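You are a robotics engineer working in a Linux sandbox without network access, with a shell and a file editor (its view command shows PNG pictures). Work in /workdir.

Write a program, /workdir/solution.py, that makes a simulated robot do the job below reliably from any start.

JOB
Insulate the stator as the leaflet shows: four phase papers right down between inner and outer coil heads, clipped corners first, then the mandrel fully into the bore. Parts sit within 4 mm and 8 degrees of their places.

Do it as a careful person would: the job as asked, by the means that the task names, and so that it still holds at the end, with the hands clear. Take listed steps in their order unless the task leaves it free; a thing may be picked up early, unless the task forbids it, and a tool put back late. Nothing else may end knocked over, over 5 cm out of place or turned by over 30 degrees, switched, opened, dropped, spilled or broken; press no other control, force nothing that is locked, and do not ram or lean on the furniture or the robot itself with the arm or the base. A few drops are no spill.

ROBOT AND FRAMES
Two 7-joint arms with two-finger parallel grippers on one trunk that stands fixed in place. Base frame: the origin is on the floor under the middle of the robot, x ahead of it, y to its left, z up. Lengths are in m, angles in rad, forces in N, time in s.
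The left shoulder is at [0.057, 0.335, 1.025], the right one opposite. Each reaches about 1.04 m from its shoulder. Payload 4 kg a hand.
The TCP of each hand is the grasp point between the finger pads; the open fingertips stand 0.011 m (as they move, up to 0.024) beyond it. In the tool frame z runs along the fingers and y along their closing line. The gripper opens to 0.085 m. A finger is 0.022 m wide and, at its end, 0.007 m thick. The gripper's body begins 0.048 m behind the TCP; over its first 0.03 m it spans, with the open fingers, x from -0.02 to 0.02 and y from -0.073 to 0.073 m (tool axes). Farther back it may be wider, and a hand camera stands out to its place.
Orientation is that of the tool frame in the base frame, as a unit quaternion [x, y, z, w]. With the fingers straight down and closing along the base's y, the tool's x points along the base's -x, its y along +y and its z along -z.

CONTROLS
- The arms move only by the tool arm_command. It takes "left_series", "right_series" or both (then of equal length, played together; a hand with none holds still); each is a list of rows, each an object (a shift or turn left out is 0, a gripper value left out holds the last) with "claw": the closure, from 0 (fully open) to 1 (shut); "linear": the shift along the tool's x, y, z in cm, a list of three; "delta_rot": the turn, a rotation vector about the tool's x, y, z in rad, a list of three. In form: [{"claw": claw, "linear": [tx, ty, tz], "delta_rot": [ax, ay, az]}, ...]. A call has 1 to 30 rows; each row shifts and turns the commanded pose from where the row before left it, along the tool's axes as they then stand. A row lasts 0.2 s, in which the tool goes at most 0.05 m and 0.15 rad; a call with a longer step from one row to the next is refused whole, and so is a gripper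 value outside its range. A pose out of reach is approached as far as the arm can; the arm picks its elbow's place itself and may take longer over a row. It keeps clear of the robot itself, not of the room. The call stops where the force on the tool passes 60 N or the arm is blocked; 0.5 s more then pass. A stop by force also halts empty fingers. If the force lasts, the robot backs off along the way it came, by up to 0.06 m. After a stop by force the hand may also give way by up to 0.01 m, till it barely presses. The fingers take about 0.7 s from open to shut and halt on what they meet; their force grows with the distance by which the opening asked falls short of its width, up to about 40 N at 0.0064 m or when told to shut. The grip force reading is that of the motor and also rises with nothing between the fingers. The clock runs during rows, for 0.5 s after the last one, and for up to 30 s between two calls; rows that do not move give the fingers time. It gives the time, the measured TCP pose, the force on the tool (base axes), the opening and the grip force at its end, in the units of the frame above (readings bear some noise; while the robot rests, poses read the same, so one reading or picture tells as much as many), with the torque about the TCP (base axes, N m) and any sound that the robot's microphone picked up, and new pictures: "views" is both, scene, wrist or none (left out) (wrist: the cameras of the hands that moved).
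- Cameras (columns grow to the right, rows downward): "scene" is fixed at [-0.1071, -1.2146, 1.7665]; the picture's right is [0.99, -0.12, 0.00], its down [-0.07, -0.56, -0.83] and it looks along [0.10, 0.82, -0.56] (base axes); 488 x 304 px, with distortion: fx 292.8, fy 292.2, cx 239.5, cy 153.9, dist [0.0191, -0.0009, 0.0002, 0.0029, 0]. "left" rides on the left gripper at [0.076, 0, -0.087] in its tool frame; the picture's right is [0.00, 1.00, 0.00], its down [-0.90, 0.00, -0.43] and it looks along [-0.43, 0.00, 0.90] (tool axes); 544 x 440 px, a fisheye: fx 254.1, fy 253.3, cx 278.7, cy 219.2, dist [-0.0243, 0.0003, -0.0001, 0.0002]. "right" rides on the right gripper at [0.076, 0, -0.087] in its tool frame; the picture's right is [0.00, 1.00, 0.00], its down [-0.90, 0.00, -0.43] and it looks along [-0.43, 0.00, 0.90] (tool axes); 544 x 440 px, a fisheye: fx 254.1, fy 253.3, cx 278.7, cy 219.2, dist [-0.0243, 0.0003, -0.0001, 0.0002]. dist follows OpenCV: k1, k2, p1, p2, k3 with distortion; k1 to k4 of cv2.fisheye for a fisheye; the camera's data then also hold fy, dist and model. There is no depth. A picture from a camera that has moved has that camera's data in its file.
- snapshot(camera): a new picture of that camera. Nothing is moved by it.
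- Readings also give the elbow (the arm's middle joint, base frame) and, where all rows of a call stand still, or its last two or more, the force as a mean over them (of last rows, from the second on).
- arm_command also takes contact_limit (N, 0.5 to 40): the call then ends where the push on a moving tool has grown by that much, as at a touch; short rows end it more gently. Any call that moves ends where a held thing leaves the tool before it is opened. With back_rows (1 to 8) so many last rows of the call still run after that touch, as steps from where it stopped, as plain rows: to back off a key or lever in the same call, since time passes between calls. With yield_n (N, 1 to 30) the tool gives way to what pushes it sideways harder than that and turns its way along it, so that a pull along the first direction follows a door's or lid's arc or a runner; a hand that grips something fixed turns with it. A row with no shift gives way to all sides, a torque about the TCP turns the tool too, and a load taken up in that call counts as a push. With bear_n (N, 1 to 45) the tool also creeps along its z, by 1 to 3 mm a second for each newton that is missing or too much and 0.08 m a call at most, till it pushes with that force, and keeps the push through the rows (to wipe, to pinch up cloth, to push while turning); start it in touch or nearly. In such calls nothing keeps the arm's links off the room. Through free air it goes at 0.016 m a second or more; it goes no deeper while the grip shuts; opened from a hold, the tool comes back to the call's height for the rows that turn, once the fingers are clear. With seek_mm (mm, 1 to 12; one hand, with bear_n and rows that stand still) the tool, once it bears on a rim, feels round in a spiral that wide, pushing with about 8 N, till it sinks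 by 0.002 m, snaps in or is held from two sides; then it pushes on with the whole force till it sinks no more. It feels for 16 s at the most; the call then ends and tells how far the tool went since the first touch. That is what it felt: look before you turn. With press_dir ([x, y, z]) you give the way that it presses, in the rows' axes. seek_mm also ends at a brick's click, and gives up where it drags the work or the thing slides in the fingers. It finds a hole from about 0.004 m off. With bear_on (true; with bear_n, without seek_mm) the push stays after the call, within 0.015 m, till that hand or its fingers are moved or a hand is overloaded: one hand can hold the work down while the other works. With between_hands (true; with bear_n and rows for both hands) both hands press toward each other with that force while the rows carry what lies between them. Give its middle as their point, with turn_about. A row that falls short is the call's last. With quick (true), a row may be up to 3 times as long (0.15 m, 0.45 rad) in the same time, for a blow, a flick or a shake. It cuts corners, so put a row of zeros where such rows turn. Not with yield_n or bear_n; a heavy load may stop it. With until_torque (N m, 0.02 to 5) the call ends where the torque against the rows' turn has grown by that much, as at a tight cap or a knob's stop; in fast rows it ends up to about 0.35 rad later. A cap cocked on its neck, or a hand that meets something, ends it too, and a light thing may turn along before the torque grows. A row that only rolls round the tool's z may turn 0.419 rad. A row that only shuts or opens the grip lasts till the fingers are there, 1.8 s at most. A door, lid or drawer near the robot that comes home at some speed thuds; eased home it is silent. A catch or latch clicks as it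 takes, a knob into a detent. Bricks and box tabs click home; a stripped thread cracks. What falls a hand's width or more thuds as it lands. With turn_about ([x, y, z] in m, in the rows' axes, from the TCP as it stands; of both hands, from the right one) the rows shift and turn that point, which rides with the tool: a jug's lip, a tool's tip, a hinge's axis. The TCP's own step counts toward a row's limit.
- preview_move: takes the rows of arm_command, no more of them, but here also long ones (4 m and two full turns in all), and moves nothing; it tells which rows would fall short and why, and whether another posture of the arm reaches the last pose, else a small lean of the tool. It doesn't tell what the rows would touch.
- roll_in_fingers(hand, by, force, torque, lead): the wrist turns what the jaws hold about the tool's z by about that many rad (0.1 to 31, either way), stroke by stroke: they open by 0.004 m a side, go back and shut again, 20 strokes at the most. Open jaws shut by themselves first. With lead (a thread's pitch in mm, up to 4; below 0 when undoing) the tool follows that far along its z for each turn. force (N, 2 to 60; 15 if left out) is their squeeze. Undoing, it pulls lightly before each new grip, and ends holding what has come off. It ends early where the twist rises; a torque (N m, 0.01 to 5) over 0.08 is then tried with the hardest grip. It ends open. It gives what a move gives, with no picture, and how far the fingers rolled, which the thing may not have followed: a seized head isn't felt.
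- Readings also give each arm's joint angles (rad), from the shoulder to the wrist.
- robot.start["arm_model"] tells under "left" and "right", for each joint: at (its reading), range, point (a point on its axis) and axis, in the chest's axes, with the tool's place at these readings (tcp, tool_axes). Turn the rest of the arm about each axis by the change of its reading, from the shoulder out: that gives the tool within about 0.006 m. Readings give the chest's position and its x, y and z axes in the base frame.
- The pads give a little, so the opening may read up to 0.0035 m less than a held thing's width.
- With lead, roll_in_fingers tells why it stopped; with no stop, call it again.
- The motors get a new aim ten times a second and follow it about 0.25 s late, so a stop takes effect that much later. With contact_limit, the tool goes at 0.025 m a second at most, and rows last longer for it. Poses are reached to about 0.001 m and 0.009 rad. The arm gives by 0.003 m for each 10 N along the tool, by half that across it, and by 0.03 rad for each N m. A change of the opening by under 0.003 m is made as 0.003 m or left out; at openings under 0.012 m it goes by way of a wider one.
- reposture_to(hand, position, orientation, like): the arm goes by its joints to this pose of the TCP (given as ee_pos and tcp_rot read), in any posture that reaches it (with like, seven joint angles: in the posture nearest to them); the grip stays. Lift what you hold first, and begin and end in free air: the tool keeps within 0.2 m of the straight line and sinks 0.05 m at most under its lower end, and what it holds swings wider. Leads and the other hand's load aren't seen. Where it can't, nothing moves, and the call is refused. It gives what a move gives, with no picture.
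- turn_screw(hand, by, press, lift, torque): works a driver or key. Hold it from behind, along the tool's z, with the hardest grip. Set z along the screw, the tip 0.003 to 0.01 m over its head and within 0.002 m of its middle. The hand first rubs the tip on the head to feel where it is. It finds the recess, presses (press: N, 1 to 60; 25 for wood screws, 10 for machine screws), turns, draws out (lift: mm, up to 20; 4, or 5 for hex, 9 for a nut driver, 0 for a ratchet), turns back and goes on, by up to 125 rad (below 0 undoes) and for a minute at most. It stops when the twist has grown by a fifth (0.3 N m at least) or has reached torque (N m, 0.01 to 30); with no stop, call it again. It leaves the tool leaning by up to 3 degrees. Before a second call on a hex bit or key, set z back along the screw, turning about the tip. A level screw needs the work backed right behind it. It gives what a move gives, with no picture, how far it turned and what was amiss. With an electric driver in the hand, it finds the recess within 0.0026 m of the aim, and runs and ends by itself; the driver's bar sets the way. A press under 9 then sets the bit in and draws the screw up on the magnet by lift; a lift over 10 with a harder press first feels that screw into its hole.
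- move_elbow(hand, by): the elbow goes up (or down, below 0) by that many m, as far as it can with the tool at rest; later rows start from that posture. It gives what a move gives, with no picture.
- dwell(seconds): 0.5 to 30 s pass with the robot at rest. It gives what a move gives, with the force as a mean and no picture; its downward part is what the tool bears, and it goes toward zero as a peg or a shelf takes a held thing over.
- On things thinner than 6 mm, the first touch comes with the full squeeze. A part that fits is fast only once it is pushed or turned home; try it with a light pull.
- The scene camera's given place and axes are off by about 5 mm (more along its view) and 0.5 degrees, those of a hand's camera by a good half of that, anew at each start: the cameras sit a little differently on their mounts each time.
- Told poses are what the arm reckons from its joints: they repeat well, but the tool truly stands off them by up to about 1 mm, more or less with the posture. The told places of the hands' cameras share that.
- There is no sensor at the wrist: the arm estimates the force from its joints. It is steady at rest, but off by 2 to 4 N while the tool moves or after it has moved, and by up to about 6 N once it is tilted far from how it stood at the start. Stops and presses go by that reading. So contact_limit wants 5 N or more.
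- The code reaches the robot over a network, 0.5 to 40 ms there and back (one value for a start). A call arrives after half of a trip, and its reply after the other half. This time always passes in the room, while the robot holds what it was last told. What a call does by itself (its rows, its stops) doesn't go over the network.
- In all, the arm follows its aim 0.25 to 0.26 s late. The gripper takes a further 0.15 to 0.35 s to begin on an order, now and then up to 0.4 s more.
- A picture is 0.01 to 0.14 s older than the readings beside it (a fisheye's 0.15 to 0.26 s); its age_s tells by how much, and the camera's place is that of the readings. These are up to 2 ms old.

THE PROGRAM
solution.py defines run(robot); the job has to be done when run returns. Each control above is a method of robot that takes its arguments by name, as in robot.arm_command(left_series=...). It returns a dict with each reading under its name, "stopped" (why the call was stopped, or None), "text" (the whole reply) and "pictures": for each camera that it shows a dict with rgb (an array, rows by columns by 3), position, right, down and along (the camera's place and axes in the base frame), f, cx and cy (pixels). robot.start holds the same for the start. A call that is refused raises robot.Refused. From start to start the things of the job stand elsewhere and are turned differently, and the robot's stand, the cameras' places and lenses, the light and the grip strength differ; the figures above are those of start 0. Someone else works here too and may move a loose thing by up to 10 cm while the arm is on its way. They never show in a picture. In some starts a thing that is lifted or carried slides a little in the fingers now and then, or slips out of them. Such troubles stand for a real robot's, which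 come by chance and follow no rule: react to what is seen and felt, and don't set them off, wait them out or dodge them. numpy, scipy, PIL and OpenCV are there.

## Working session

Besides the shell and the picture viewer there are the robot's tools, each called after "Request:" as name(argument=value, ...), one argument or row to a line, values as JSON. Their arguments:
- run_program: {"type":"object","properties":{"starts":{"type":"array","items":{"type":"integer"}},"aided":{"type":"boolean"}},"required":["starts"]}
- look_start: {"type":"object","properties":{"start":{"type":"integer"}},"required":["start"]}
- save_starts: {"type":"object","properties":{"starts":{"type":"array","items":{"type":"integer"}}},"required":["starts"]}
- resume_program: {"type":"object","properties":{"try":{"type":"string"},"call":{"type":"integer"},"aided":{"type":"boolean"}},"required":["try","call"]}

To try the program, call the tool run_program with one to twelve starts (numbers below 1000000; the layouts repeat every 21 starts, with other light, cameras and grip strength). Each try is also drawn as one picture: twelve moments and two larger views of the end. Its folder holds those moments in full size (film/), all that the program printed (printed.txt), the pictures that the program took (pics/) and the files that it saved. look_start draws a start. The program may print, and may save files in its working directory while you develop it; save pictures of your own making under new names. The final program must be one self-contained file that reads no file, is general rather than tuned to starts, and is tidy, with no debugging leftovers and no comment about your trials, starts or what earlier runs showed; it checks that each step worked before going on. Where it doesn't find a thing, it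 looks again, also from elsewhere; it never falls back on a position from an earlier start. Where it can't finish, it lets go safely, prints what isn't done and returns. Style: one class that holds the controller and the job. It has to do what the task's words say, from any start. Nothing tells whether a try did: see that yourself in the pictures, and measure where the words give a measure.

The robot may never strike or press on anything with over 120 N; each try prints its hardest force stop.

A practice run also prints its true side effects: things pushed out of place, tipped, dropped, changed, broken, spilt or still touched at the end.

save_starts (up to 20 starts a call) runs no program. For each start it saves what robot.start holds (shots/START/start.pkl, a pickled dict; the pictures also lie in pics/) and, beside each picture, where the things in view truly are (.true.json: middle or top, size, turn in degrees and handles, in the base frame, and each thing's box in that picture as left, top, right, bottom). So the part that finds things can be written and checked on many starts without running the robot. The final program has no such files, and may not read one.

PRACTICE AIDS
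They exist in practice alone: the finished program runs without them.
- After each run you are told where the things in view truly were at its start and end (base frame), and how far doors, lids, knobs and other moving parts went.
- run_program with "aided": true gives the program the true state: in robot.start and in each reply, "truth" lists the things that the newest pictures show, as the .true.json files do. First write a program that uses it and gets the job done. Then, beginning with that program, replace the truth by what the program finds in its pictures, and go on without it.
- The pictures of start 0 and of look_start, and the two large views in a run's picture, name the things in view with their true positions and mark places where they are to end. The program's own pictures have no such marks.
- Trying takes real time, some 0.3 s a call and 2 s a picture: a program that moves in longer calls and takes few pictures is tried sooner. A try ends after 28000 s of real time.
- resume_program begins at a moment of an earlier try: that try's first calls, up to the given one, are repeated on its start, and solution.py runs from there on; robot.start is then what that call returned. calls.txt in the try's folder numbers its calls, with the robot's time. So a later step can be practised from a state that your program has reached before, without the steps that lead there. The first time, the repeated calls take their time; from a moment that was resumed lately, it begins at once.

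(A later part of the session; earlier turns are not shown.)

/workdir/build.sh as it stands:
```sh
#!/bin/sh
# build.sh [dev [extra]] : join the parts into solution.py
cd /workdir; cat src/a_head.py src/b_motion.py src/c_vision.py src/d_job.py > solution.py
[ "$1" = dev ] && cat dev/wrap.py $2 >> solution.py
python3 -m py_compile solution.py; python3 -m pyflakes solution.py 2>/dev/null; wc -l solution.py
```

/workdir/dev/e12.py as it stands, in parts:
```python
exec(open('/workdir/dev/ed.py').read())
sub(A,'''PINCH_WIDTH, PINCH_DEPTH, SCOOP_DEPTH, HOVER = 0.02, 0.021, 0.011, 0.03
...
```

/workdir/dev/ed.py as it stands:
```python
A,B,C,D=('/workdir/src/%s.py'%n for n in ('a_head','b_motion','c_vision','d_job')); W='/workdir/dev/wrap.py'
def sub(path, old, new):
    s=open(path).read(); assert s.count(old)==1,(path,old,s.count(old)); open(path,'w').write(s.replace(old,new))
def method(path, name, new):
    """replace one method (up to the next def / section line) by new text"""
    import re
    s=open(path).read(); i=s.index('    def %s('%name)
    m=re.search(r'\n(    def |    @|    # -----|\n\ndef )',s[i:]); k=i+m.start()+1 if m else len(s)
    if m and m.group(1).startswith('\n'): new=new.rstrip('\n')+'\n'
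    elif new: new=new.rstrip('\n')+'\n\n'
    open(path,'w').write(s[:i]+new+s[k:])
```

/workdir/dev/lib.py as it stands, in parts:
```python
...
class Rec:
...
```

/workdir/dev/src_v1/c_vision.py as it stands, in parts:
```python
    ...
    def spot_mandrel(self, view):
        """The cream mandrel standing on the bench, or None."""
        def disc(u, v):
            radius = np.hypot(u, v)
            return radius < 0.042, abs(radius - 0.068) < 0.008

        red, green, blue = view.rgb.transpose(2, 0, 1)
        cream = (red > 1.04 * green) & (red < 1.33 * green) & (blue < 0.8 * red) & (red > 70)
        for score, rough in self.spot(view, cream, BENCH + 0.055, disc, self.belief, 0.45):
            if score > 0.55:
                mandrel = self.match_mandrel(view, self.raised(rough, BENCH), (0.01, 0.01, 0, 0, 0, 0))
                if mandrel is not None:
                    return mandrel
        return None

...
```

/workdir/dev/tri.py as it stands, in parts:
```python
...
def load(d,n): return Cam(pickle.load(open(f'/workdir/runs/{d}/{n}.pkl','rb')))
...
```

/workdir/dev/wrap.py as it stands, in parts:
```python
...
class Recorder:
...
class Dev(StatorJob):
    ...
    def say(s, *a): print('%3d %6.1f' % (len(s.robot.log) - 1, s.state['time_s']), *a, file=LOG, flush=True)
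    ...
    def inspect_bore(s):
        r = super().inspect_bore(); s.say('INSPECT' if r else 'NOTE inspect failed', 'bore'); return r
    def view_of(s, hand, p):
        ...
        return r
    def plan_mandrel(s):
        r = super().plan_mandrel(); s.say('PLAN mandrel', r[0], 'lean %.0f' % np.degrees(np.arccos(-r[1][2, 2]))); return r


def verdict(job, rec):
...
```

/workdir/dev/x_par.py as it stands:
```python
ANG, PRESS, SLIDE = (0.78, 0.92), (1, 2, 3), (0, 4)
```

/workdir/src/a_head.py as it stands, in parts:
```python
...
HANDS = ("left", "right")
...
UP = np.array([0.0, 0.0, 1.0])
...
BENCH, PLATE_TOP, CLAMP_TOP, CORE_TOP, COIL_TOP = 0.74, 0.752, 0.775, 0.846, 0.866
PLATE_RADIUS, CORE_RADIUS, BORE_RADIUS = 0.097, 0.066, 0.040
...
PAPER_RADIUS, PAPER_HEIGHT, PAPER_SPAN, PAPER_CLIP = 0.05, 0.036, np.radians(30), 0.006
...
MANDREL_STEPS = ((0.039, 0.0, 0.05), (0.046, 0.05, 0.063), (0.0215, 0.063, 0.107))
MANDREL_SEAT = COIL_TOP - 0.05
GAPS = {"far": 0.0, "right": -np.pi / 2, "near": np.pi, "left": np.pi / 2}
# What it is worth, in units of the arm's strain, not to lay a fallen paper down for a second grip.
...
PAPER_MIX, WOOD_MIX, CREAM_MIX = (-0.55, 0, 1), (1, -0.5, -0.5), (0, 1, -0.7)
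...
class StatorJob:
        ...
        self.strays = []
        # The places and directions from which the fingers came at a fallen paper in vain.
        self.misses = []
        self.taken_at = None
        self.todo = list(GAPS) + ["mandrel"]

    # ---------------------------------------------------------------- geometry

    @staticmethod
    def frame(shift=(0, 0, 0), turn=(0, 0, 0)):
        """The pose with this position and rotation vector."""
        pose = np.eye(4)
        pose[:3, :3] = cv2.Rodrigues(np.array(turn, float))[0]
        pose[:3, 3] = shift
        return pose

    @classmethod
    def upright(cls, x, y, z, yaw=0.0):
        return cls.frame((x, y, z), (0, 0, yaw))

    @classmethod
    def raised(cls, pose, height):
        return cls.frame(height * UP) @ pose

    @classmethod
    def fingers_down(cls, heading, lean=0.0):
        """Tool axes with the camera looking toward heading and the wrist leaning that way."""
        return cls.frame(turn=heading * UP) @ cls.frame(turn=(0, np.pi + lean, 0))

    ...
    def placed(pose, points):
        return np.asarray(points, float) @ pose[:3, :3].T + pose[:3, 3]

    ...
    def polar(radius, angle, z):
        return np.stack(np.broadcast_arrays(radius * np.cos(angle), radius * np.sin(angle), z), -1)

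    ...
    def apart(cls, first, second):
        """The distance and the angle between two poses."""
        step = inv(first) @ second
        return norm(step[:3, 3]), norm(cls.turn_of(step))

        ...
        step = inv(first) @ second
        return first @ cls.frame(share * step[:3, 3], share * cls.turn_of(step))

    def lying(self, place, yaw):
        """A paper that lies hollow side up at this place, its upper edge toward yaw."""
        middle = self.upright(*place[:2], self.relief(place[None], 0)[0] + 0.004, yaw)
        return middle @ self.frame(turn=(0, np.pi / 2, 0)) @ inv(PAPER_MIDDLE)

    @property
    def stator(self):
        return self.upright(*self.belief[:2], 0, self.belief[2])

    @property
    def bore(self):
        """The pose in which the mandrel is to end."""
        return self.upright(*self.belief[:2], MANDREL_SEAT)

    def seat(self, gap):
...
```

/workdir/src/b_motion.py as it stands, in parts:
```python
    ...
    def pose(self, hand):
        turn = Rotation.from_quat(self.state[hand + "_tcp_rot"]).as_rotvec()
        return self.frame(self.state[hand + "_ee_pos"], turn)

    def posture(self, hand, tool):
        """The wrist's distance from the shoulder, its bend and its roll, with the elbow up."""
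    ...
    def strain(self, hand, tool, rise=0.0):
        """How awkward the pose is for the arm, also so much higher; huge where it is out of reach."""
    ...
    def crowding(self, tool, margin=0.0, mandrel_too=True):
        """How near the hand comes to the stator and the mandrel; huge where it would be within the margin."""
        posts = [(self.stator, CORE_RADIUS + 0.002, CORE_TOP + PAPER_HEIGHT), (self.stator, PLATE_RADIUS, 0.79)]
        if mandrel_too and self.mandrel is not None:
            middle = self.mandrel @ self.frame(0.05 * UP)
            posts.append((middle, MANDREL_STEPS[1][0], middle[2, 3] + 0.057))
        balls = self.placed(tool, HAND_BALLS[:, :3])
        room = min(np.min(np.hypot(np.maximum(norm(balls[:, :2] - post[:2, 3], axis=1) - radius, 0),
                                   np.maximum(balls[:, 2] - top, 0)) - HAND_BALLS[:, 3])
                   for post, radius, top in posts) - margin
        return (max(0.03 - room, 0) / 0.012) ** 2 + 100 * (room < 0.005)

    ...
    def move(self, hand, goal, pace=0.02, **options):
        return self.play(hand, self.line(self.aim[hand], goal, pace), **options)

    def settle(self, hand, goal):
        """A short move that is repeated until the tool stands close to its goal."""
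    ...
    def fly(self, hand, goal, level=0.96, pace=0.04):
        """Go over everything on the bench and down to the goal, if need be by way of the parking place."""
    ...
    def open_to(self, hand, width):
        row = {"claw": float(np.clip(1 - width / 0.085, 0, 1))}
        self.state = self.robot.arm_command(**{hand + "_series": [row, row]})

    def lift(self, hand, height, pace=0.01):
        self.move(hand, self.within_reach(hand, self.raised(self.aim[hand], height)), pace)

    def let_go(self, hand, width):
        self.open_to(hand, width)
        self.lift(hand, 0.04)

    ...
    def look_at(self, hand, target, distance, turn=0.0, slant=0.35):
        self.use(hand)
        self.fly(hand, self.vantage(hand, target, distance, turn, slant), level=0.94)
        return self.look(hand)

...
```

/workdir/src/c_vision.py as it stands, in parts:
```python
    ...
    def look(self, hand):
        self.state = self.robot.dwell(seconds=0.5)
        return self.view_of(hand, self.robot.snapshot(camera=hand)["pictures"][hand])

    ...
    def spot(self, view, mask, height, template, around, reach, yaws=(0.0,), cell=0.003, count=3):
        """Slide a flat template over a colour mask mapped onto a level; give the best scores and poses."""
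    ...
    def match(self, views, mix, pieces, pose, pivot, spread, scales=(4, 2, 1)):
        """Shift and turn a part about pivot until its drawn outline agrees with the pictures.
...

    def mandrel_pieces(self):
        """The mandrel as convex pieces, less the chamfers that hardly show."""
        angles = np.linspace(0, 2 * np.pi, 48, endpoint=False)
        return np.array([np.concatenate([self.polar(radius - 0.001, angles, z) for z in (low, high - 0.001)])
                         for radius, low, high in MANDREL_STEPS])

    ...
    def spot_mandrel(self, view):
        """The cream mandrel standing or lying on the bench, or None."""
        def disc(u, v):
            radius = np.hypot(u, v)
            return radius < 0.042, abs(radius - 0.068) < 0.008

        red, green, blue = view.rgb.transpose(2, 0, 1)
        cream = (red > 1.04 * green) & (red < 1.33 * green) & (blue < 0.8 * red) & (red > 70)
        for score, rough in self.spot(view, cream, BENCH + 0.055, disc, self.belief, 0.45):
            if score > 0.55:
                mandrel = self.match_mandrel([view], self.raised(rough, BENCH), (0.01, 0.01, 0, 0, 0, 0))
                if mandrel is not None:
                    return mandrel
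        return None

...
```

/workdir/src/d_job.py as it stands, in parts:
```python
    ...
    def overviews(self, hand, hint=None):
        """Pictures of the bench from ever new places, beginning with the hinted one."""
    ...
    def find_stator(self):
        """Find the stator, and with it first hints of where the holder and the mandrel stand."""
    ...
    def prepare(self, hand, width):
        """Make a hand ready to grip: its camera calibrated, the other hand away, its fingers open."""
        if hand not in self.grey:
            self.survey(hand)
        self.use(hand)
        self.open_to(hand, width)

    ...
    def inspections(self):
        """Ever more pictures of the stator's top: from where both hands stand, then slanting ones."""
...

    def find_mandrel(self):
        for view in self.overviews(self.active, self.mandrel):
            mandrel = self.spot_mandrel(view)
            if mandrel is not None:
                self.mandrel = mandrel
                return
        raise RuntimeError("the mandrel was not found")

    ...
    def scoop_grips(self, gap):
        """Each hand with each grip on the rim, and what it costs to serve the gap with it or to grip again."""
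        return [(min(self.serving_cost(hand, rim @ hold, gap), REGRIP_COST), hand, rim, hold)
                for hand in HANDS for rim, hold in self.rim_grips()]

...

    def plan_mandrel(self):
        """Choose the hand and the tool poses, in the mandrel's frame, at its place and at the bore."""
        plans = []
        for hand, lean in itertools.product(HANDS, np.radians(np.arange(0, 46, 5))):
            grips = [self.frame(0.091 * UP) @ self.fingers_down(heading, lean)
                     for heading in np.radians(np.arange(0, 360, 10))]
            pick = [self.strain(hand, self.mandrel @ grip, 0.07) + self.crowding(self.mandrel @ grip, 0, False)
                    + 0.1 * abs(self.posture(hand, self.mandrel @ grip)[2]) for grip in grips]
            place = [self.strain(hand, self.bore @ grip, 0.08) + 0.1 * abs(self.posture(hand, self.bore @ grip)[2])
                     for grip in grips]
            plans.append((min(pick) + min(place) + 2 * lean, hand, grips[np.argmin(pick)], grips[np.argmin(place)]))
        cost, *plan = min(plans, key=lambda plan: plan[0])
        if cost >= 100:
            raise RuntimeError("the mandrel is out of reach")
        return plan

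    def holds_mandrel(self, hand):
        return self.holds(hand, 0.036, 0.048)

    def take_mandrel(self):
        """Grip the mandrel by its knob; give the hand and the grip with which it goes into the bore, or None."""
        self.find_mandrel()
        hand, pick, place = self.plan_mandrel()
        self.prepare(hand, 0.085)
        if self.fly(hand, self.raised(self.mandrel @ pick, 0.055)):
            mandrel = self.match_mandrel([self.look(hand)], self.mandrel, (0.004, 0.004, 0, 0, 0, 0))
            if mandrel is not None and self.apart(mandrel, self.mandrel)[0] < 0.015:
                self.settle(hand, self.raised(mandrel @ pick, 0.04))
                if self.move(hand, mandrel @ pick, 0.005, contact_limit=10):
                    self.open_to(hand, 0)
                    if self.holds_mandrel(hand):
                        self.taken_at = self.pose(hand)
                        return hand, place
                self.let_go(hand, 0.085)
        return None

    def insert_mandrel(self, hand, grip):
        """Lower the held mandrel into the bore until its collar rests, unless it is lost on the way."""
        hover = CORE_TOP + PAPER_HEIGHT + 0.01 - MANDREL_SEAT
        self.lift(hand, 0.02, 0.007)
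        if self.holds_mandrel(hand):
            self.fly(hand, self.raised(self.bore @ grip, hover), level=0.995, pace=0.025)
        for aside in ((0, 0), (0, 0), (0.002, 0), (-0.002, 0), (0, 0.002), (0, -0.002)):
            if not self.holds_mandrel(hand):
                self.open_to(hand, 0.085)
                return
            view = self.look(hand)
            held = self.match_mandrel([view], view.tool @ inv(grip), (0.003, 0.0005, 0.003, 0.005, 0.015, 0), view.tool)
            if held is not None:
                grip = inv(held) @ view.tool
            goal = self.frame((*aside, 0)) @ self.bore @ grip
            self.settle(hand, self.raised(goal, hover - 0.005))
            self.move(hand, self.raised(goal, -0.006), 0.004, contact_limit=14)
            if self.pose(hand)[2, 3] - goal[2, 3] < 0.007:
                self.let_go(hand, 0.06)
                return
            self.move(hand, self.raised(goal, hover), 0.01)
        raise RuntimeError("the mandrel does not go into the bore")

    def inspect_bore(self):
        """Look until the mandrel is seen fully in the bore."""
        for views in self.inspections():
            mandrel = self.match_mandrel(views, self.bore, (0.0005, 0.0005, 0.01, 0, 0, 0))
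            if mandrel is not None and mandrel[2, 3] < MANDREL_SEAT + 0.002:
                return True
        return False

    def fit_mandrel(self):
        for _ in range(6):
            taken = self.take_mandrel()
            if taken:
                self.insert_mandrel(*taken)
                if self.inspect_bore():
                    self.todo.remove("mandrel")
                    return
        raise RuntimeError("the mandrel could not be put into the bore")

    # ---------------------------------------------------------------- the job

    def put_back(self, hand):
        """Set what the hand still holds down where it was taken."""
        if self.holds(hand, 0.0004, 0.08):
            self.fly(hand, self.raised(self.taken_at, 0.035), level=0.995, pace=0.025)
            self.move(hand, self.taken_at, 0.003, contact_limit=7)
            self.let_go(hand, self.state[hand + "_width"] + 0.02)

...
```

```bash
cd /workdir; cat > dev/t22.py <<'E'
exec(open('/workdir/dev/lib.py').read())
R=Rec('034_start59'); s=R.job; s.state=R.log[0][2]
for x,y,yaw in [(x,y,0) for x in (0.62,0.67,0.72,0.77) for y in (-0.12,-0.02,0.08)]+[(0.565,-0.452,-0.785)]:
    s.belief[:3]=x,y,yaw
    print(x,y,[(gap,round(min(c[0] for c in s.scoop_grips(gap) if abs(c[2][2,2])<0.5),1)) for gap in GAPS])
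E
python3 dev/t22.py; python3 - <<'E'
import pickle,numpy as np
L=pickle.load(open('/workdir/dev/layouts.pkl','rb')); print(type(L), str(L[0] if isinstance(L,list) else list(L.items())[0])[:400])
E
```

```text
0.62 -0.12 [('far', 0.1), ('right', 1.8), ('near', 0.0), ('left', 0.0)]
0.62 -0.02 [('far', 0.0), ('right', 0.3), ('near', 0.0), ('left', 0.1)]
0.62 0.08 [('far', 0.0), ('right', 0.0), ('near', 0.0), ('left', 1.0)]
0.67 -0.12 [('far', 0.0), ('right', 0.6), ('near', 0.1), ('left', 0.0)]
0.67 -0.02 [('far', 0.0), ('right', 0.0), ('near', 0.1), ('left', 0.0)]
0.67 0.08 [('far', 0.0), ('right', 0.0), ('near', 0.1), ('left', 0.3)]
0.72 -0.12 [('far', 0.0), ('right', 0.1), ('near', 12), ('left', 0.0)]
0.72 -0.02 [('far', 0.0), ('right', 0.0), ('near', 12), ('left', 0.0)]
0.72 0.08 [('far', 0.0), ('right', 0.0), ('near', 12), ('left', 0.0)]
0.77 -0.12 [('far', 0.0), ('right', 0.0), ('near', 12), ('left', 0.6)]
0.77 -0.02 [('far', 0.0), ('right', 0.0), ('near', 12), ('left', 0.0)]
0.77 0.08 [('far', 0.0), ('right', 0.0), ('near', 12), ('left', 0.0)]
0.565 -0.452 [('far', 0.3), ('right', 2.2), ('near', 1.4), ('left', 1.8)]
<class 'dict'> (0, {'stator': (0.658, -0.023), 'papers': [[0.528, 0.207], [0.565, 0.191], [0.601, 0.174], [0.638, 0.158]], 'yaw': -24.0, 'mandrel': [0.641, -0.29]})
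```

```bash
cd /workdir; cat > dev/e13.py <<'E'
exec(open('/workdir/dev/ed.py').read())
sub(A,'''GAPS = {"far": 0.0, "right": -np.pi / 2, "near": np.pi, "left": np.pi / 2}''',
'''# The near gap comes first: it is the hardest to serve with a paper that has been taken up from the bench.
GAPS = {"near": np.pi, "right": -np.pi / 2, "far": 0.0, "left": np.pi / 2}''')
method(C,'mandrel_pieces','''    def mandrel_pieces(self, hidden):
        """The mandrel as convex pieces, without so much of its lower part and its chamfers."""
        angles = np.linspace(0, 2 * np.pi, 48, endpoint=False)
        return np.array([np.concatenate([self.polar(radius - 0.001, angles, z) for z in (max(low, hidden), top - 0.001)])
                         for radius, low, top in MANDREL_STEPS if top > hidden])
''')
method(C,'match_mandrel','''    def in_bore(self, mandrel):
        return norm(mandrel[:2, 3] - self.belief[:2]) < BORE_RADIUS and mandrel[2, 3] < COIL_TOP

    def match_mandrel(self, views, pose, spread, pivot=None):
        """The mandrel near this pose, or None. In the bore only its knob and its collar's top show."""
        pieces = self.mandrel_pieces(0.061 if self.in_bore(pose) else 0)
        fit = self.match(views, CREAM_MIX, pieces, pose, pose if pivot is None else pivot, spread)
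        return fit.pose if fit.contrast > 12 and fit.likeness > 0.55 else None
''')
sub(C,'"""The cream mandrel standing or lying on the bench, or None."""','"""The cream mandrel standing on the bench, or None."""')
method(D,'find_mandrel','''    def find_mandrel(self):
        for view in self.overviews(self.active, self.mandrel):
            mandrel = self.spot_mandrel(view)
            if mandrel is not None:
                return mandrel
        raise RuntimeError("the mandrel was not found")
''')
sub(D,'''        self.find_mandrel()
        hand, pick, place''','''        hand, pick, place''')
sub(D,'''            pick = [self.strain(hand, self.mandrel @ grip, 0.07) + self.crowding(self.mandrel @ grip, 0, False)
                    + 0.1 * abs(self.posture(hand, self.mandrel @ grip)[2]) for grip in grips]
            place = [self.strain(hand, self.bore @ grip, 0.08) + 0.1 * abs(self.posture(hand, self.bore @ grip)[2])
                     for grip in grips]
''','''            pick, place = ([self.strain(hand, at @ grip, 0.08) + 0.1 * abs(self.posture(hand, at @ grip)[2])
                            + (0 if self.in_bore(at) else self.crowding(at @ grip, 0, False)) for grip in grips]
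                           for at in (self.mandrel, self.bore))
''')
method(D,'inspect_bore','''    @staticmethod
    def seated(mandrel):
        return mandrel is not None and mandrel[2, 3] < MANDREL_SEAT + 0.002

    def inspect_bore(self):
        """Look until the mandrel is seen fully in the bore; give its pose there, or None."""
        for views in self.inspections():
            mandrel = self.match_mandrel(views, self.bore, (0.0005, 0.0005, 0.01, 0, 0, 0))
            if self.seated(mandrel):
                break
        return mandrel
''')
method(D,'fit_mandrel','''    def fit_mandrel(self):
        mandrel = None
        for _ in range(6):
            self.mandrel = self.find_mandrel() if mandrel is None else mandrel
            taken = self.take_mandrel()
            if taken:
                self.insert_mandrel(*taken)
            mandrel = self.inspect_bore() if taken else None
            if self.seated(mandrel):
                self.todo.remove("mandrel")
                return
        raise RuntimeError("the mandrel could not be put into the bore")
''')
sub(W,"s.say('INSPECT' if r else 'NOTE inspect failed', 'bore')","s.say('INSPECT' if s.seated(r) else 'NOTE inspect failed', 'bore')")
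E
python3 dev/e13.py; cat > dev/x_mdrop.py <<'E'

def run(robot):
    rec = Recorder(robot); job = s = Dev(rec); job.fits = []; out = []
    try:
        s.find_stator(); s.todo = ['mandrel']
        for r in RADII:
            for _ in range(3):
                s.mandrel = s.find_mandrel(); taken = s.take_mandrel()
                if taken: break
            hand, grip = taken; s.lift(hand, 0.02, 0.007)
            way = (s.mandrel - s.bore)[:3, 3] * (1, 1, 0); way /= norm(way)
            s.fly(hand, s.frame((r + 0.03) * way) @ s.raised(s.bore @ grip, 0.088), level=0.995, pace=0.025)
            if not s.holds_mandrel(hand): continue
            step = (-0.02 * way) @ s.aim[hand][:3, :3] * 100
            s.state = rec.arm_command(**{hand + '_series': [dict(claw=0.4, linear=step.tolist())] * 3}); s.aim[hand] = s.pose(hand)
            s.look_at(hand, s.placed(s.bore, r * way) * (1, 1, 0) + BENCH * UP, 0.35); s.look(hand)
            out.append([(r, round(norm(np.array(t['centre'])[:2] - s.belief[:2]), 3), t['centre'][2], t['tilt']) for t in rec.truth if 'mandrel' in t['name']])
        s.fit_mandrel()
    except Exception:
        print(traceback.format_exc()[-100:])
    print(out, verdict(s, rec))
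    pickle.dump(dict(log=rec.log, fits=job.fits, belief=job.belief, cases=getattr(job, 'cases', [])), open('record.pkl', 'wb'))
E
echo 'RADII = (0.145, 0.135, 0.125, 0.115, 0.105)' > dev/x_par.py; ./build.sh dev "dev/x_par.py dev/x_mdrop.py"
```

```text
1475 solution.py
```

Request:
run_program(
  starts=[4,17,19],
  aided=true,
)

```text
start 4: the program ran to its end; ended at 148 s after 111 calls; force stops 0; side effects: ph mandrel was dropped, not set down; picture: runs/035_start4/film.png
truly, at the start (base frame, m): curved phase paper middle [0.538, 0.212, 0.77], turned 11.0 degrees; curved phase paper middle [0.578, 0.219, 0.77], turned 11.0 degrees; curved phase paper middle [0.617, 0.227, 0.77], turned 11.0 degrees; curved phase paper middle [0.656, 0.234, 0.77], turned 11.0 degrees; short stepped mandrel middle [0.747, -0.201, 0.793], turned -173.0 degrees; phase paper holder middle [0.596, 0.223, 0.752], turned 11.0 degrees
truly, at the end (base frame, m): curved phase paper middle [0.538, 0.212, 0.77], turned 11.0 degrees; curved phase paper middle [0.578, 0.219, 0.77], turned 11.0 degrees; curved phase paper middle [0.617, 0.227, 0.77], turned 11.0 degrees; curved phase paper middle [0.656, 0.234, 0.77], turned 11.0 degrees; short stepped mandrel middle [0.727, -0.166, 0.786], turned -151.0 degrees; phase paper holder middle [0.596, 0.223, 0.752], turned 11.0 degrees; cream terminal board middle [0.66, 0.48, 0.751], turned -10.0 degrees
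mandrel
    raise RuntimeError("the mandrel was not found")
RuntimeError: the mandrel was not found

[[(0.145, 0.158, 0.794, 0)], [(0.135, 0.196, 0.786, 80)]] ERR [99.0, 99.0, 99.0, 99.0] 213.2

start 17: the program ran to its end; ended at 125 s after 99 calls; force stops 0; side effects: ph mandrel was dropped, not set down; picture: runs/035_start17/film.png
truly, at the start (base frame, m): curved phase paper middle [0.538, 0.272, 0.77], turned -8.0 degrees; curved phase paper middle [0.577, 0.266, 0.77], turned -8.0 degrees; curved phase paper middle [0.617, 0.261, 0.77], turned -8.0 degrees; curved phase paper middle [0.657, 0.255, 0.77], turned -8.0 degrees; short stepped mandrel middle [0.627, -0.09, 0.793], turned -80.0 degrees; phase paper holder middle [0.596, 0.264, 0.752], turned -8.0 degrees; cream terminal board middle [0.66, 0.53, 0.751], turned -10.0 degrees
truly, at the end (base frame, m): curved phase paper middle [0.538, 0.272, 0.77], turned -8.0 degrees; curved phase paper middle [0.577, 0.266, 0.77], turned -8.0 degrees; curved phase paper middle [0.617, 0.261, 0.77], turned -8.0 degrees; curved phase paper middle [0.657, 0.255, 0.77], turned -8.0 degrees; short stepped mandrel middle [0.625, -0.079, 0.786], turned -39.0 degrees; phase paper holder middle [0.596, 0.264, 0.752], turned -8.0 degrees; cream terminal board middle [0.66, 0.53, 0.751], turned -10.0 degrees; brown spares mailer right inner wall middle [0.65, 0.648, 0.741], turned to 0.0 degrees (shut 90.0, open 0.0); leaflet middle [0.991, 0.009, 0.873], turned -109.0 degrees; preload washer middle [0.61, -0.54, 0.759], turned -90.0 degrees; ball bearing middle [0.61, -0.46, 0.744], turned -90.0 degrees; ball bearing middle [0.61, -0.39, 0.744], turned -90.0 degrees; brown spares mailer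 right wall top middle [0.65, 0.68, 0.741], turned to 0.0 degrees (shut 90.0, open 0.0); washer rest middle [0.61, -0.54, 0.749], turned -90.0 degrees
truly, parts that move: brown spares mailer right inner wall turns from 90 (shut) to 0 (open) degrees: 0 at the start, 0 to 0 on the way, 0 at the end; brown spares mailer right wall top turns from 90 (shut) to 0 (open) degrees: 0 at the start, 0 to 0 on the way, 0 at the end
mandrel
    raise RuntimeError("the mandrel was not found")
RuntimeError: the mandrel was not found

[[(0.145, 0.141, 0.794, 0)], [(0.135, 0.15, 0.794, 0)], [(0.125, 0.185, 0.786, 76)]] ERR [99.0, 99.0, 99.0, 99.0] 203.2

start 19: the program ran to its end; ended at 79 s after 55 calls; force stops 0; side effects: none; picture: runs/035_start19/film.png
truly, at the start (base frame, m): curved phase paper middle [0.637, 0.209, 0.77], turned -4.0 degrees; curved phase paper middle [0.677, 0.206, 0.77], turned -4.0 degrees; curved phase paper middle [0.717, 0.204, 0.77], turned -4.0 degrees; curved phase paper middle [0.756, 0.201, 0.77], turned -4.0 degrees; short stepped mandrel middle [0.598, -0.183, 0.793], turned -110.0 degrees
truly, at the end (base frame, m): curved phase paper middle [0.637, 0.209, 0.77], turned -4.0 degrees; curved phase paper middle [0.677, 0.206, 0.77], turned -4.0 degrees; curved phase paper middle [0.717, 0.204, 0.77], turned -4.0 degrees; curved phase paper middle [0.756, 0.201, 0.77], turned -4.0 degrees; short stepped mandrel middle [0.585, -0.154, 0.786], turned -44.0 degrees; phase paper holder middle [0.695, 0.205, 0.752], turned -4.0 degrees; cream terminal board middle [0.61, 0.48, 0.751], turned -10.0 degrees; leaflet middle [0.948, 0.085, 0.873], turned -100.0 degrees; ball bearing middle [0.56, -0.44, 0.744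], turned -90.0 degrees; brown spares mailer right inner wall middle [0.6, 0.598, 0.741], turned to 0.0 degrees (shut 90.0, open 0.0); ball bearing middle [0.56, -0.51, 0.744], turned -90.0 degrees; preload washer middle [0.56, -0.59, 0.759], turned -90.0 degrees; washer rest middle [0.56, -0.59, 0.749], turned -90.0 degrees; brown spares mailer right wall top middle [0.6, 0.63, 0.741], turned to 0.0 degrees (shut 90.0, open 0.0)
truly, parts that move: brown spares mailer right inner wall turns from 90 (shut) to 0 (open) degrees: 0 at the start, 0 to 0 on the way, 0 at the end; brown spares mailer right wall top turns from 90 (shut) to 0 (open) degrees: 0 at the start, 0 to 0 on the way, 0 at the end
mandrel
    raise RuntimeError("the mandrel was not found")
RuntimeError: the mandrel was not found

[[(0.145, 0.204, 0.786, 76)]] ERR [99.0, 99.0, 99.0, 99.0] 219.2
```

```bash
cd /workdir; cat > dev/t23.py <<'E'
exec(open('/workdir/dev/lib.py').read())
from multiprocessing import Pool
def one(job):
    n,calls=job; R=Rec(n); s=R.job; out=[]
    for c in calls(R) if callable(calls) else [R.shots[i] for i in calls]:
        v=R.view(c); s.active=v.hand; v=R.view(c)
        def disc(u, v):
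            radius = np.hypot(u, v); return radius < 0.042, abs(radius - 0.068) < 0.008
        red, green, blue = v.rgb.transpose(2, 0, 1)
        cream = (red > 1.04 * green) & (red < 1.33 * green) & (blue < 0.8 * red) & (red > 70)
        T=[t for t in v.truth if 'mandrel' in t['name']]
        for score,rough in s.spot(v,cream,BENCH+0.055,disc,s.belief,0.45):
            if score<0.4: continue
            t=time.time()
            poses=[s.raised(rough,BENCH)]+[rough@s.upright(0,0,BENCH+0.046,a)@s.frame(turn=(0,1.36,0))@s.frame(-0.045*UP) for a in np.arange(8)*np.pi/4]
            F=[s.match([v],CREAM_MIX,s.mandrel_pieces(0),p,rough,(0.01,0.01,0,0,0,0.3)) for p in poses]
            b=max(F[1:],key=lambda f:f.likeness); f=max(F,key=lambda f:f.likeness); ce=s.placed(f.pose,0.0535*UP)
            out.append('%s %d sc%.2f stand %d %.2f lie %d %.2f'%(n,c,score,F[0].contrast,F[0].likeness,b.contrast,b.likeness)+(' err %s tilt %d'%(((T[0]['centre']-ce)*1000).round().astype(int),T[0]['tilt']) if T else '')+' %.1fs'%(time.time()-t))
    return '\n'.join(out)
jobs=[('035_start4',[-5,-4,-3,-2,-1]),('035_start17',[-5,-4,-3,-2,-1,3]),('035_start19',[-5,-4,-3,-2,-1]),('034_start58',[-4,-3,-2,-1]),('034_start60',[-4,-3,-2,-1]),('034_start61',[-4,-3,-2,-1,3]),('034_start57',[-4,3]),('034_start62',[-4,3])]
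with Pool(2) as P: print('\n'.join(P.map(one,jobs)))
E
python3 dev/t23.py
```

```text
035_start4 95 sc0.90 stand 20 0.41 lie 32 0.63 err [ 0  2 -2] tilt 80 1.8s
035_start4 95 sc0.58 stand 6 0.21 lie 4 0.23 err [-254 -140   -2] tilt 80 0.8s
035_start4 95 sc0.47 stand 2 0.09 lie 8 0.26 err [-178    6   -2] tilt 80 1.0s
035_start4 99 sc0.91 stand 16 0.33 lie 41 0.80 err [ 0  2 -2] tilt 80 0.7s
035_start4 99 sc0.58 stand 18 0.48 lie 21 0.55 err [-198   -6   -2] tilt 80 0.5s
035_start4 99 sc0.42 stand 4 0.22 lie 6 0.29 err [ 162 -348   -2] tilt 80 0.6s
035_start4 103 sc0.92 stand 19 0.38 lie 36 0.71 err [ 0  2 -2] tilt 80 0.7s
035_start4 103 sc0.49 stand 5 0.16 lie 7 0.22 err [-263 -147   -2] tilt 80 0.5s
035_start4 103 sc0.40 stand 7 0.18 lie 13 0.35 err [ 142 -333   -2] tilt 80 0.6s
035_start4 107 sc0.88 stand 13 0.23 lie 53 0.91 err [ 1  0 -2] tilt 80 0.5s
035_start4 107 sc0.55 stand 2 0.11 lie 6 0.31 err [ 407 -196   -2] tilt 80 0.7s
035_start4 111 sc0.75 stand 28 0.53 lie 44 0.77 err [ 0  1 -2] tilt 80 0.5s
035_start4 111 sc0.68 stand 5 0.28 lie 12 0.44 err [ 387 -398   -2] tilt 80 0.7s
035_start4 111 sc0.64 stand 10 0.25 lie 14 0.36 err [ 22 -33  -2] tilt 80 0.6s
035_start17 83 sc0.89 stand 10 0.22 lie 44 0.88 err [-2 -1 -2] tilt 76 1.1s
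035_start17 87 sc0.89 stand 12 0.26 lie 43 0.87 err [-1  0 -2] tilt 76 0.7s
035_start17 91 sc0.95 stand 18 0.38 lie 38 0.77 err [-1  1 -2] tilt 76 0.7s
035_start17 91 sc0.57 stand 16 0.42 lie 19 0.49 err [-268   38   -2] tilt 76 0.5s
035_start17 95 sc0.88 stand 4 0.10 lie 40 0.79 err [-3 -2 -2] tilt 76 0.5s
035_start17 95 sc0.80 stand 0 -0.09 lie 4 0.32 err [ 336 -290   -2] tilt 76 0.8s
035_start17 99 sc0.83 stand 19 0.43 lie 24 0.54 err [-3  3 -2] tilt 76 0.5s
035_start17 19 sc1.00 stand 46 0.91 lie 10 0.29 err [ 0 -1  0] tilt 0 0.8s
035_start17 19 sc0.58 stand 11 0.41 lie 13 0.49 err [-274    5    5] tilt 0 0.5s
035_start19 39 sc0.89 stand 8 0.21 lie 43 0.89 err [-1 -2 -2] tilt 76 0.6s
035_start19 39 sc0.64 stand 9 0.33 lie 8 0.26 err [-387 -252   -7] tilt 76 0.5s
035_start19 39 sc0.52 stand 3 0.13 lie 16 0.45 err [-268 -139   -2] tilt 76 0.6s
035_start19 43 sc0.94 stand 13 0.31 lie 41 0.85 err [-1  0 -2] tilt 76 0.7s
035_start19 43 sc0.54 stand 12 0.33 lie 9 0.34 err [-293 -122   -2] tilt 76 0.6s
035_start19 47 sc0.94 stand 12 0.30 lie 39 0.85 err [ 0  0 -2] tilt 76 0.7s
035_start19 47 sc0.56 stand 12 0.34 lie 14 0.39 err [-295 -146   -2] tilt 76 0.6s
035_start19 51 sc0.66 stand 0 0.01 lie 5 0.34 err [ 14 -53  -2] tilt 76 0.5s
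035_start19 55 sc0.86 stand 11 0.26 lie 18 0.44 err [ 0  3 -2] tilt 76 0.5s
035_start19 55 sc0.67 stand 5 0.14 lie 14 0.37 err [-382 -229   -2] tilt 76 0.4s
035_start19 55 sc0.49 stand 4 0.17 lie 12 0.41 err [-106 -372   -2] tilt 76 0.8s
034_start58 207 sc0.64 stand 1 0.06 lie 4 0.25 err [124 -73  81] tilt 0 0.6s
034_start58 207 sc0.56 stand 2 0.11 lie 8 0.28 err [-34 -82  81] tilt 0 0.6s
034_start58 207 sc0.48 stand 13 0.32 lie 9 0.35 err [ -58 -163   81] tilt 0 0.5s
034_start58 211 sc0.67 stand 7 0.24 lie 18 0.53 err [  -8 -146   81] tilt 0 0.5s
034_start58 211 sc0.57 stand 11 0.33 lie 12 0.44 err [-13 -65  81] tilt 0 0.7s
034_start58 211 sc0.55 stand 4 0.16 lie 7 0.29 err [112 -66  81] tilt 0 0.6s
034_start58 219 sc0.72 stand 7 0.23 lie 19 0.47 err [-86 122  81] tilt 0 0.5s
034_start58 219 sc0.58 stand 6 0.21 lie 18 0.45 err [-31  75  81] tilt 0 0.6s
034_start58 219 sc0.47 stand 6 0.24 lie 8 0.29 err [-244 -177   81] tilt 0 0.4s
034_start60 238 sc0.67 stand 4 0.14 lie 11 0.31 err [-113 -101   81] tilt 0 0.6s
034_start60 238 sc0.57 stand 0 0.04 lie 13 0.32 err [-56 -55  81] tilt 0 0.6s
034_start60 238 sc0.54 stand 12 0.33 lie 15 0.40 err [-138  121   81] tilt 0 0.6s
034_start60 242 sc0.67 stand 3 0.11 lie 11 0.32 err [-108 -108   81] tilt 0 0.5s
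034_start60 242 sc0.57 stand 7 0.23 lie 17 0.47 err [-72 -42  81] tilt 0 0.6s
034_start60 242 sc0.53 stand 11 0.30 lie 15 0.40 err [-139  121   81] tilt 0 0.6s
034_start60 246 sc0.50 stand 6 0.21 lie 14 0.48 err [ 118 -189   81] tilt 0 0.7s
034_start60 250 sc0.69 stand 5 0.19 lie 17 0.48 err [ 32 141  81] tilt 0 0.5s
034_start60 250 sc0.64 stand 8 0.29 lie 10 0.35 err [  40 -177   81] tilt 0 0.8s
034_start60 250 sc0.58 stand 10 0.26 lie 16 0.43 err [22 80 81] tilt 0 0.6s
034_start61 183 sc0.69 stand 6 0.18 lie 14 0.38 err [ -88 -120   81] tilt 0 0.6s
034_start61 183 sc0.56 stand 2 0.12 lie 10 0.33 err [-45 -38  81] tilt 0 0.6s
034_start61 183 sc0.55 stand 13 0.31 lie 12 0.36 err [-206   62   81] tilt 0 0.7s
034_start61 187 sc0.65 stand 11 0.29 lie 14 0.35 err [-116 -111   81] tilt 0 0.5s
034_start61 187 sc0.58 stand 14 0.33 lie 16 0.46 err [-205   63   81] tilt 0 0.6s
034_start61 187 sc0.58 stand 6 0.18 lie 12 0.31 err [-55 -69  81] tilt 0 0.6s
034_start61 191 sc0.45 stand 0 0.10 lie 0 0.11 err [298  79  81] tilt 0 0.7s
034_start61 195 sc0.72 stand 8 0.25 lie 19 0.53 err [ 25 141  81] tilt 0 0.5s
034_start61 195 sc0.67 stand 6 0.17 lie 12 0.33 err [-294  -46   81] tilt 0 0.4s
034_start61 195 sc0.58 stand 8 0.22 lie 17 0.42 err [17 81 81] tilt 0 0.7s
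034_start61 22 sc0.81 stand 28 0.73 lie 25 0.63 err [-1 -2  0] tilt 0 0.5s
034_start61 22 sc0.67 stand 5 0.16 lie 12 0.34 err [-366 -258    5] tilt 0 0.4s
034_start61 22 sc0.45 stand 0 -0.02 lie 14 0.38 err [-244 -158    5] tilt 0 0.6s
034_start57 145 sc1.00 stand 48 0.93 lie 7 0.21 err [-1  1  0] tilt 0 0.7s
034_start57 145 sc0.74 stand 5 0.17 lie 13 0.39 err [212 208   5] tilt 0 0.7s
034_start57 145 sc0.54 stand 15 0.40 lie 15 0.45 err [-117  124    5] tilt 0 0.5s
034_start57 19 sc0.85 stand 30 0.59 lie 23 0.49 err [-2  2  0] tilt 0 0.6s
034_start57 19 sc0.67 stand 4 0.32 lie 1 0.45 err [157 142   5] tilt 0 0.4s
034_start62 171 sc1.00 stand 28 0.74 lie 25 0.66 err [3 1 0] tilt 0 0.7s
034_start62 171 sc0.76 stand 1 0.09 lie 5 0.31 err [-431 -276    5] tilt 0 0.6s
034_start62 171 sc0.67 stand 0 0.08 lie 2 0.27 err [ 157 -473    5] tilt 0 0.6s
034_start62 20 sc0.92 stand 6 0.21 lie 18 0.52 err [  3 -23   5] tilt 0 0.5s
034_start62 20 sc0.69 stand 1 0.15 lie 5 0.44 err [ 188 -500    5] tilt 0 0.8s
034_start62 20 sc0.44 stand 0 0.05 lie 1 0.28 err [ 189 -199    5] tilt 0 0.6s
```

```bash
cd /workdir; cat > dev/e14.py <<'E'
exec(open('/workdir/dev/ed.py').read())
sub(A,'''MANDREL_SEAT = COIL_TOP - 0.05
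''','''MANDREL_SEAT, MANDREL_KNOB = COIL_TOP - 0.05, 0.091
''')
sub(A,'''    @property
    def stator(self):''','''    def toppled(self, place, yaw):
        """A mandrel that lies on the rims of its foot and its collar at this place, its knob toward yaw."""
        return self.upright(*place[:2], BENCH + 0.043, yaw) @ self.frame(turn=(0, 1.36, 0)) @ self.frame(-0.045 * UP)

    @property
    def stator(self):''')
sub(C,'"""The cream mandrel standing on the bench, or None."""','"""The cream mandrel standing or lying on the bench, or None."""')
sub(C,'''            if score > 0.55:
                mandrel = self.match_mandrel([view], self.raised(rough, BENCH), (0.01, 0.01, 0, 0, 0, 0))
                if mandrel is not None:
                    return mandrel
''','''            lying = [self.toppled(rough[:3, 3], yaw) for yaw in np.radians(range(0, 360, 45))]
            for least, poses in ((0.55, [self.raised(rough, BENCH)]), (0.7, lying)):
                if score > least:
                    mandrel = self.match_mandrel([view], poses, rough, (0.01, 0.01, 0, 0, 0, 0.3))
                    if mandrel is not None:
                        return mandrel
''')
method(C,'match_mandrel','''    def match_mandrel(self, views, poses, pivot, spread):
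        """The mandrel near one of these poses, or None. In the bore only its knob and its collar's top show."""
        fit = max((self.match(views, CREAM_MIX, self.mandrel_pieces(0.061 * self.in_bore(pose)), pose, pivot, spread)
                   for pose in poses), key=lambda fit: fit.likeness)
        return fit.pose if fit.contrast > 12 and fit.likeness > 0.58 else None
''')
sub(B,'''        """How near the hand comes to the stator and the mandrel; huge where it would be within the margin."""
        posts = [(self.stator, CORE_RADIUS + 0.002, CORE_TOP + PAPER_HEIGHT), (self.stator, PLATE_RADIUS, 0.79)]
''','''        """How near the hand comes to the bench, the stator and the mandrel; huge where it is within the margin."""
        posts = [(self.stator, CORE_RADIUS + 0.002, CORE_TOP + PAPER_HEIGHT), (self.stator, PLATE_RADIUS, 0.79),
                 (self.stator, np.inf, BENCH - 0.01)]
''')
method(D,'plan_mandrel','''    def plan_mandrel(self, goal):
        """Choose the hand and the tool's poses, in the mandrel's frame, at its place and at the goal."""
        def awkwardness(hand, mandrel, grip):
            tool = mandrel @ grip
            cost = self.strain(hand, tool, 0.08) + 0.1 * abs(self.posture(hand, tool)[2])
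            return cost + 30 * abs(tool[2, 1]) + 5 * tool[2, 2] + (not self.in_bore(mandrel)) * self.crowding(tool, 0, False)

        plans = []
        for hand, lean in itertools.product(HANDS, np.radians(range(-45, 46, 5))):
            grips = [self.frame(MANDREL_KNOB * UP) @ self.fingers_down(heading, lean)
                     for heading in np.radians(range(0, 360, 10))]
            pick, place = ([awkwardness(hand, at, grip) for grip in grips] for at in (self.mandrel, goal))
            plans.append((min(pick) + min(place) + 3 * (lean < 0), hand, grips[np.argmin(pick)], grips[np.argmin(place)]))
        cost, *plan = min(plans, key=lambda plan: plan[0])
        if cost >= 80:
            raise RuntimeError("the mandrel is out of reach")
        return plan
''')
method(D,'take_mandrel','''    def take_mandrel(self, goal):
        """Grip the mandrel by its knob; give the hand and the grip with which it gets to the goal, or None."""
        hand, pick, place = self.plan_mandrel(goal)
        self.prepare(hand, 0.085)
        if self.fly(hand, self.raised(self.mandrel @ pick, 0.055)):
            pivot = self.frame(self.placed(self.mandrel, 0.05 * UP))
            mandrel = self.match_mandrel([self.look(hand)], [self.mandrel], pivot, (0.004, 0.004, 0, 0, 0, 0.05))
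            if mandrel is not None and self.apart(mandrel, self.mandrel)[0] < 0.015:
                self.settle(hand, self.raised(mandrel @ pick, 0.04))
                if self.move(hand, mandrel @ pick, 0.005, contact_limit=10):
                    self.open_to(hand, 0)
                    if self.holds_mandrel(hand):
                        self.taken_at = self.pose(hand)
                        return hand, place
                self.let_go(hand, 0.085)
        return None

    def stand_mandrel_up(self):
        """Set the toppled mandrel on its foot where its knob lies."""
        goal = self.upright(*self.placed(self.mandrel, MANDREL_KNOB * UP)[:2], BENCH)
        taken = self.take_mandrel(goal)
        if taken:
            hand, grip = taken
            self.taken_at = goal @ grip
            self.put_back(hand)
''')
sub(D,'''self.match_mandrel([view], view.tool @ inv(grip), (0.003, 0.0005, 0.003, 0.005, 0.015, 0), view.tool)''',
'''self.match_mandrel([view], [view.tool @ inv(grip)], view.tool, (0.003, 0.0005, 0.003, 0.005, 0.015, 0))''')
sub(D,'self.match_mandrel(views, self.bore, (0.0005','self.match_mandrel(views, [self.bore], self.bore, (0.0005')
sub(D,'''        for _ in range(6):
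            self.mandrel = self.find_mandrel() if mandrel is None else mandrel
            taken = self.take_mandrel()
''','''        for _ in range(9):
            self.mandrel = self.find_mandrel() if mandrel is None else mandrel
            if self.mandrel[2, 2] < 0.5:
                self.stand_mandrel_up()
                continue
            taken = self.take_mandrel(self.bore)
''')
sub(W,'''    def plan_mandrel(s):
        r = super().plan_mandrel(); s.say('PLAN mandrel', r[0], 'lean %.0f' % np.degrees(np.arccos(-r[1][2, 2]))); return r''',
'''    def plan_mandrel(s, goal):
        r = super().plan_mandrel(goal); s.say('PLAN mandrel' if s.mandrel[2, 2] > 0.5 else 'NOTE toppled', r[0], 'lean %.0f' % np.degrees(np.arcsin(r[1][2, 0]))); return r''')
E
python3 dev/e14.py; cat > dev/t24.py <<'E'
exec(open('/workdir/dev/lib.py').read())
R=Rec('034_start59'); s=R.job; s.state=R.log[0][2]
L=pickle.load(open('/workdir/dev/layouts.pkl','rb')); o=[]
for k,l in L.items():
    s.belief[:3]=*l['stator'],0; s.mandrel=s.upright(*l['mandrel'],BENCH); t=time.time()
    h,a,b=s.plan_mandrel(s.bore); o.append('%s%.0f(%.0f)'%(h[0],np.degrees(np.arcsin(a[2,0])),s.strain(h,s.mandrel@a,0.08)+s.strain(h,s.bore@b,0.08)))
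print(' '.join(o),time.time()-t)
s.belief[:3]=0.72,0.0,0
for place in ((0.62,-0.17),(0.75,-0.2)):
    o=[]
    for yaw in np.radians(range(0,360,30)):
        s.mandrel=s.toppled(place,yaw); goal=s.upright(*s.placed(s.mandrel,MANDREL_KNOB*UP)[:2],BENCH)
        try: h,a,b=s.plan_mandrel(goal); T=s.mandrel@a; o.append('%s%.0f z%.2f y%.2f(%.0f)'%(h[0],np.degrees(np.arcsin(a[2,0])),T[2,2],T[2,1],s.strain(h,T,0.08)+s.strain(h,goal@b,0.08)))
        except RuntimeError: o.append('--')
    print(' | '.join(o))
E
python3 dev/t24.py; grep -h "PLAN mandrel" runs/034*/log.txt | cut -c12-
```

```text
r10(0) r10(0) r5(0) r10(0) r20(0) l15(0) r15(0) r5(0) r15(0) r10(0) r15(0) l15(0) r10(0) l25(0) r5(0) r-0(0) r15(0) l15(0) r20(0) r15(0) r20(0) 0.3611423969268799
-- | -- | -- | l45 z-0.83 y0.17(0) | r35 z-0.73 y0.00(0) | r35 z-0.73 y0.00(0) | l35 z-0.73 y0.00(0) | l30 z-0.67 y0.00(2) | r35 z-0.73 y0.00(0) | r35 z-0.73 y0.00(0) | r45 z-0.84 y0.00(0) | r45 z-0.80 y-0.33(2)
-- | -- | -- | -- | l-45 z-0.68 y-0.63(4) | r35 z-0.73 y0.00(0) | l35 z-0.73 y0.00(1) | r25 z-0.60 y0.00(1) | r35 z-0.73 y0.00(0) | r40 z-0.79 y0.00(1) | r45 z-0.75 y-0.49(2) | --
PLAN mandrel right lean 5
PLAN mandrel right lean 5
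PLAN mandrel right lean 0
PLAN mandrel right lean 15
PLAN mandrel left lean 20
PLAN mandrel left lean 25
PLAN mandrel left lean 20
PLAN mandrel right lean 20
```

```bash
cd /workdir; python3 - <<'E'
exec(open('/workdir/dev/ed.py').read())
sub('/workdir/dev/x_mdrop.py','''            for _ in range(3):
                s.mandrel = s.find_mandrel(); taken = s.take_mandrel()
''','''            for _ in range(6):
                s.mandrel = s.find_mandrel()
                if s.mandrel[2, 2] < 0.5: s.stand_mandrel_up(); out.append('up'); continue
                taken = s.take_mandrel(s.bore)
''')
E
echo 'RADII = (0.125, 0.115, 0.13, 0.1)' > dev/x_par.py; ./build.sh dev "dev/x_par.py dev/x_mdrop.py"
```

```text
1500 solution.py
```

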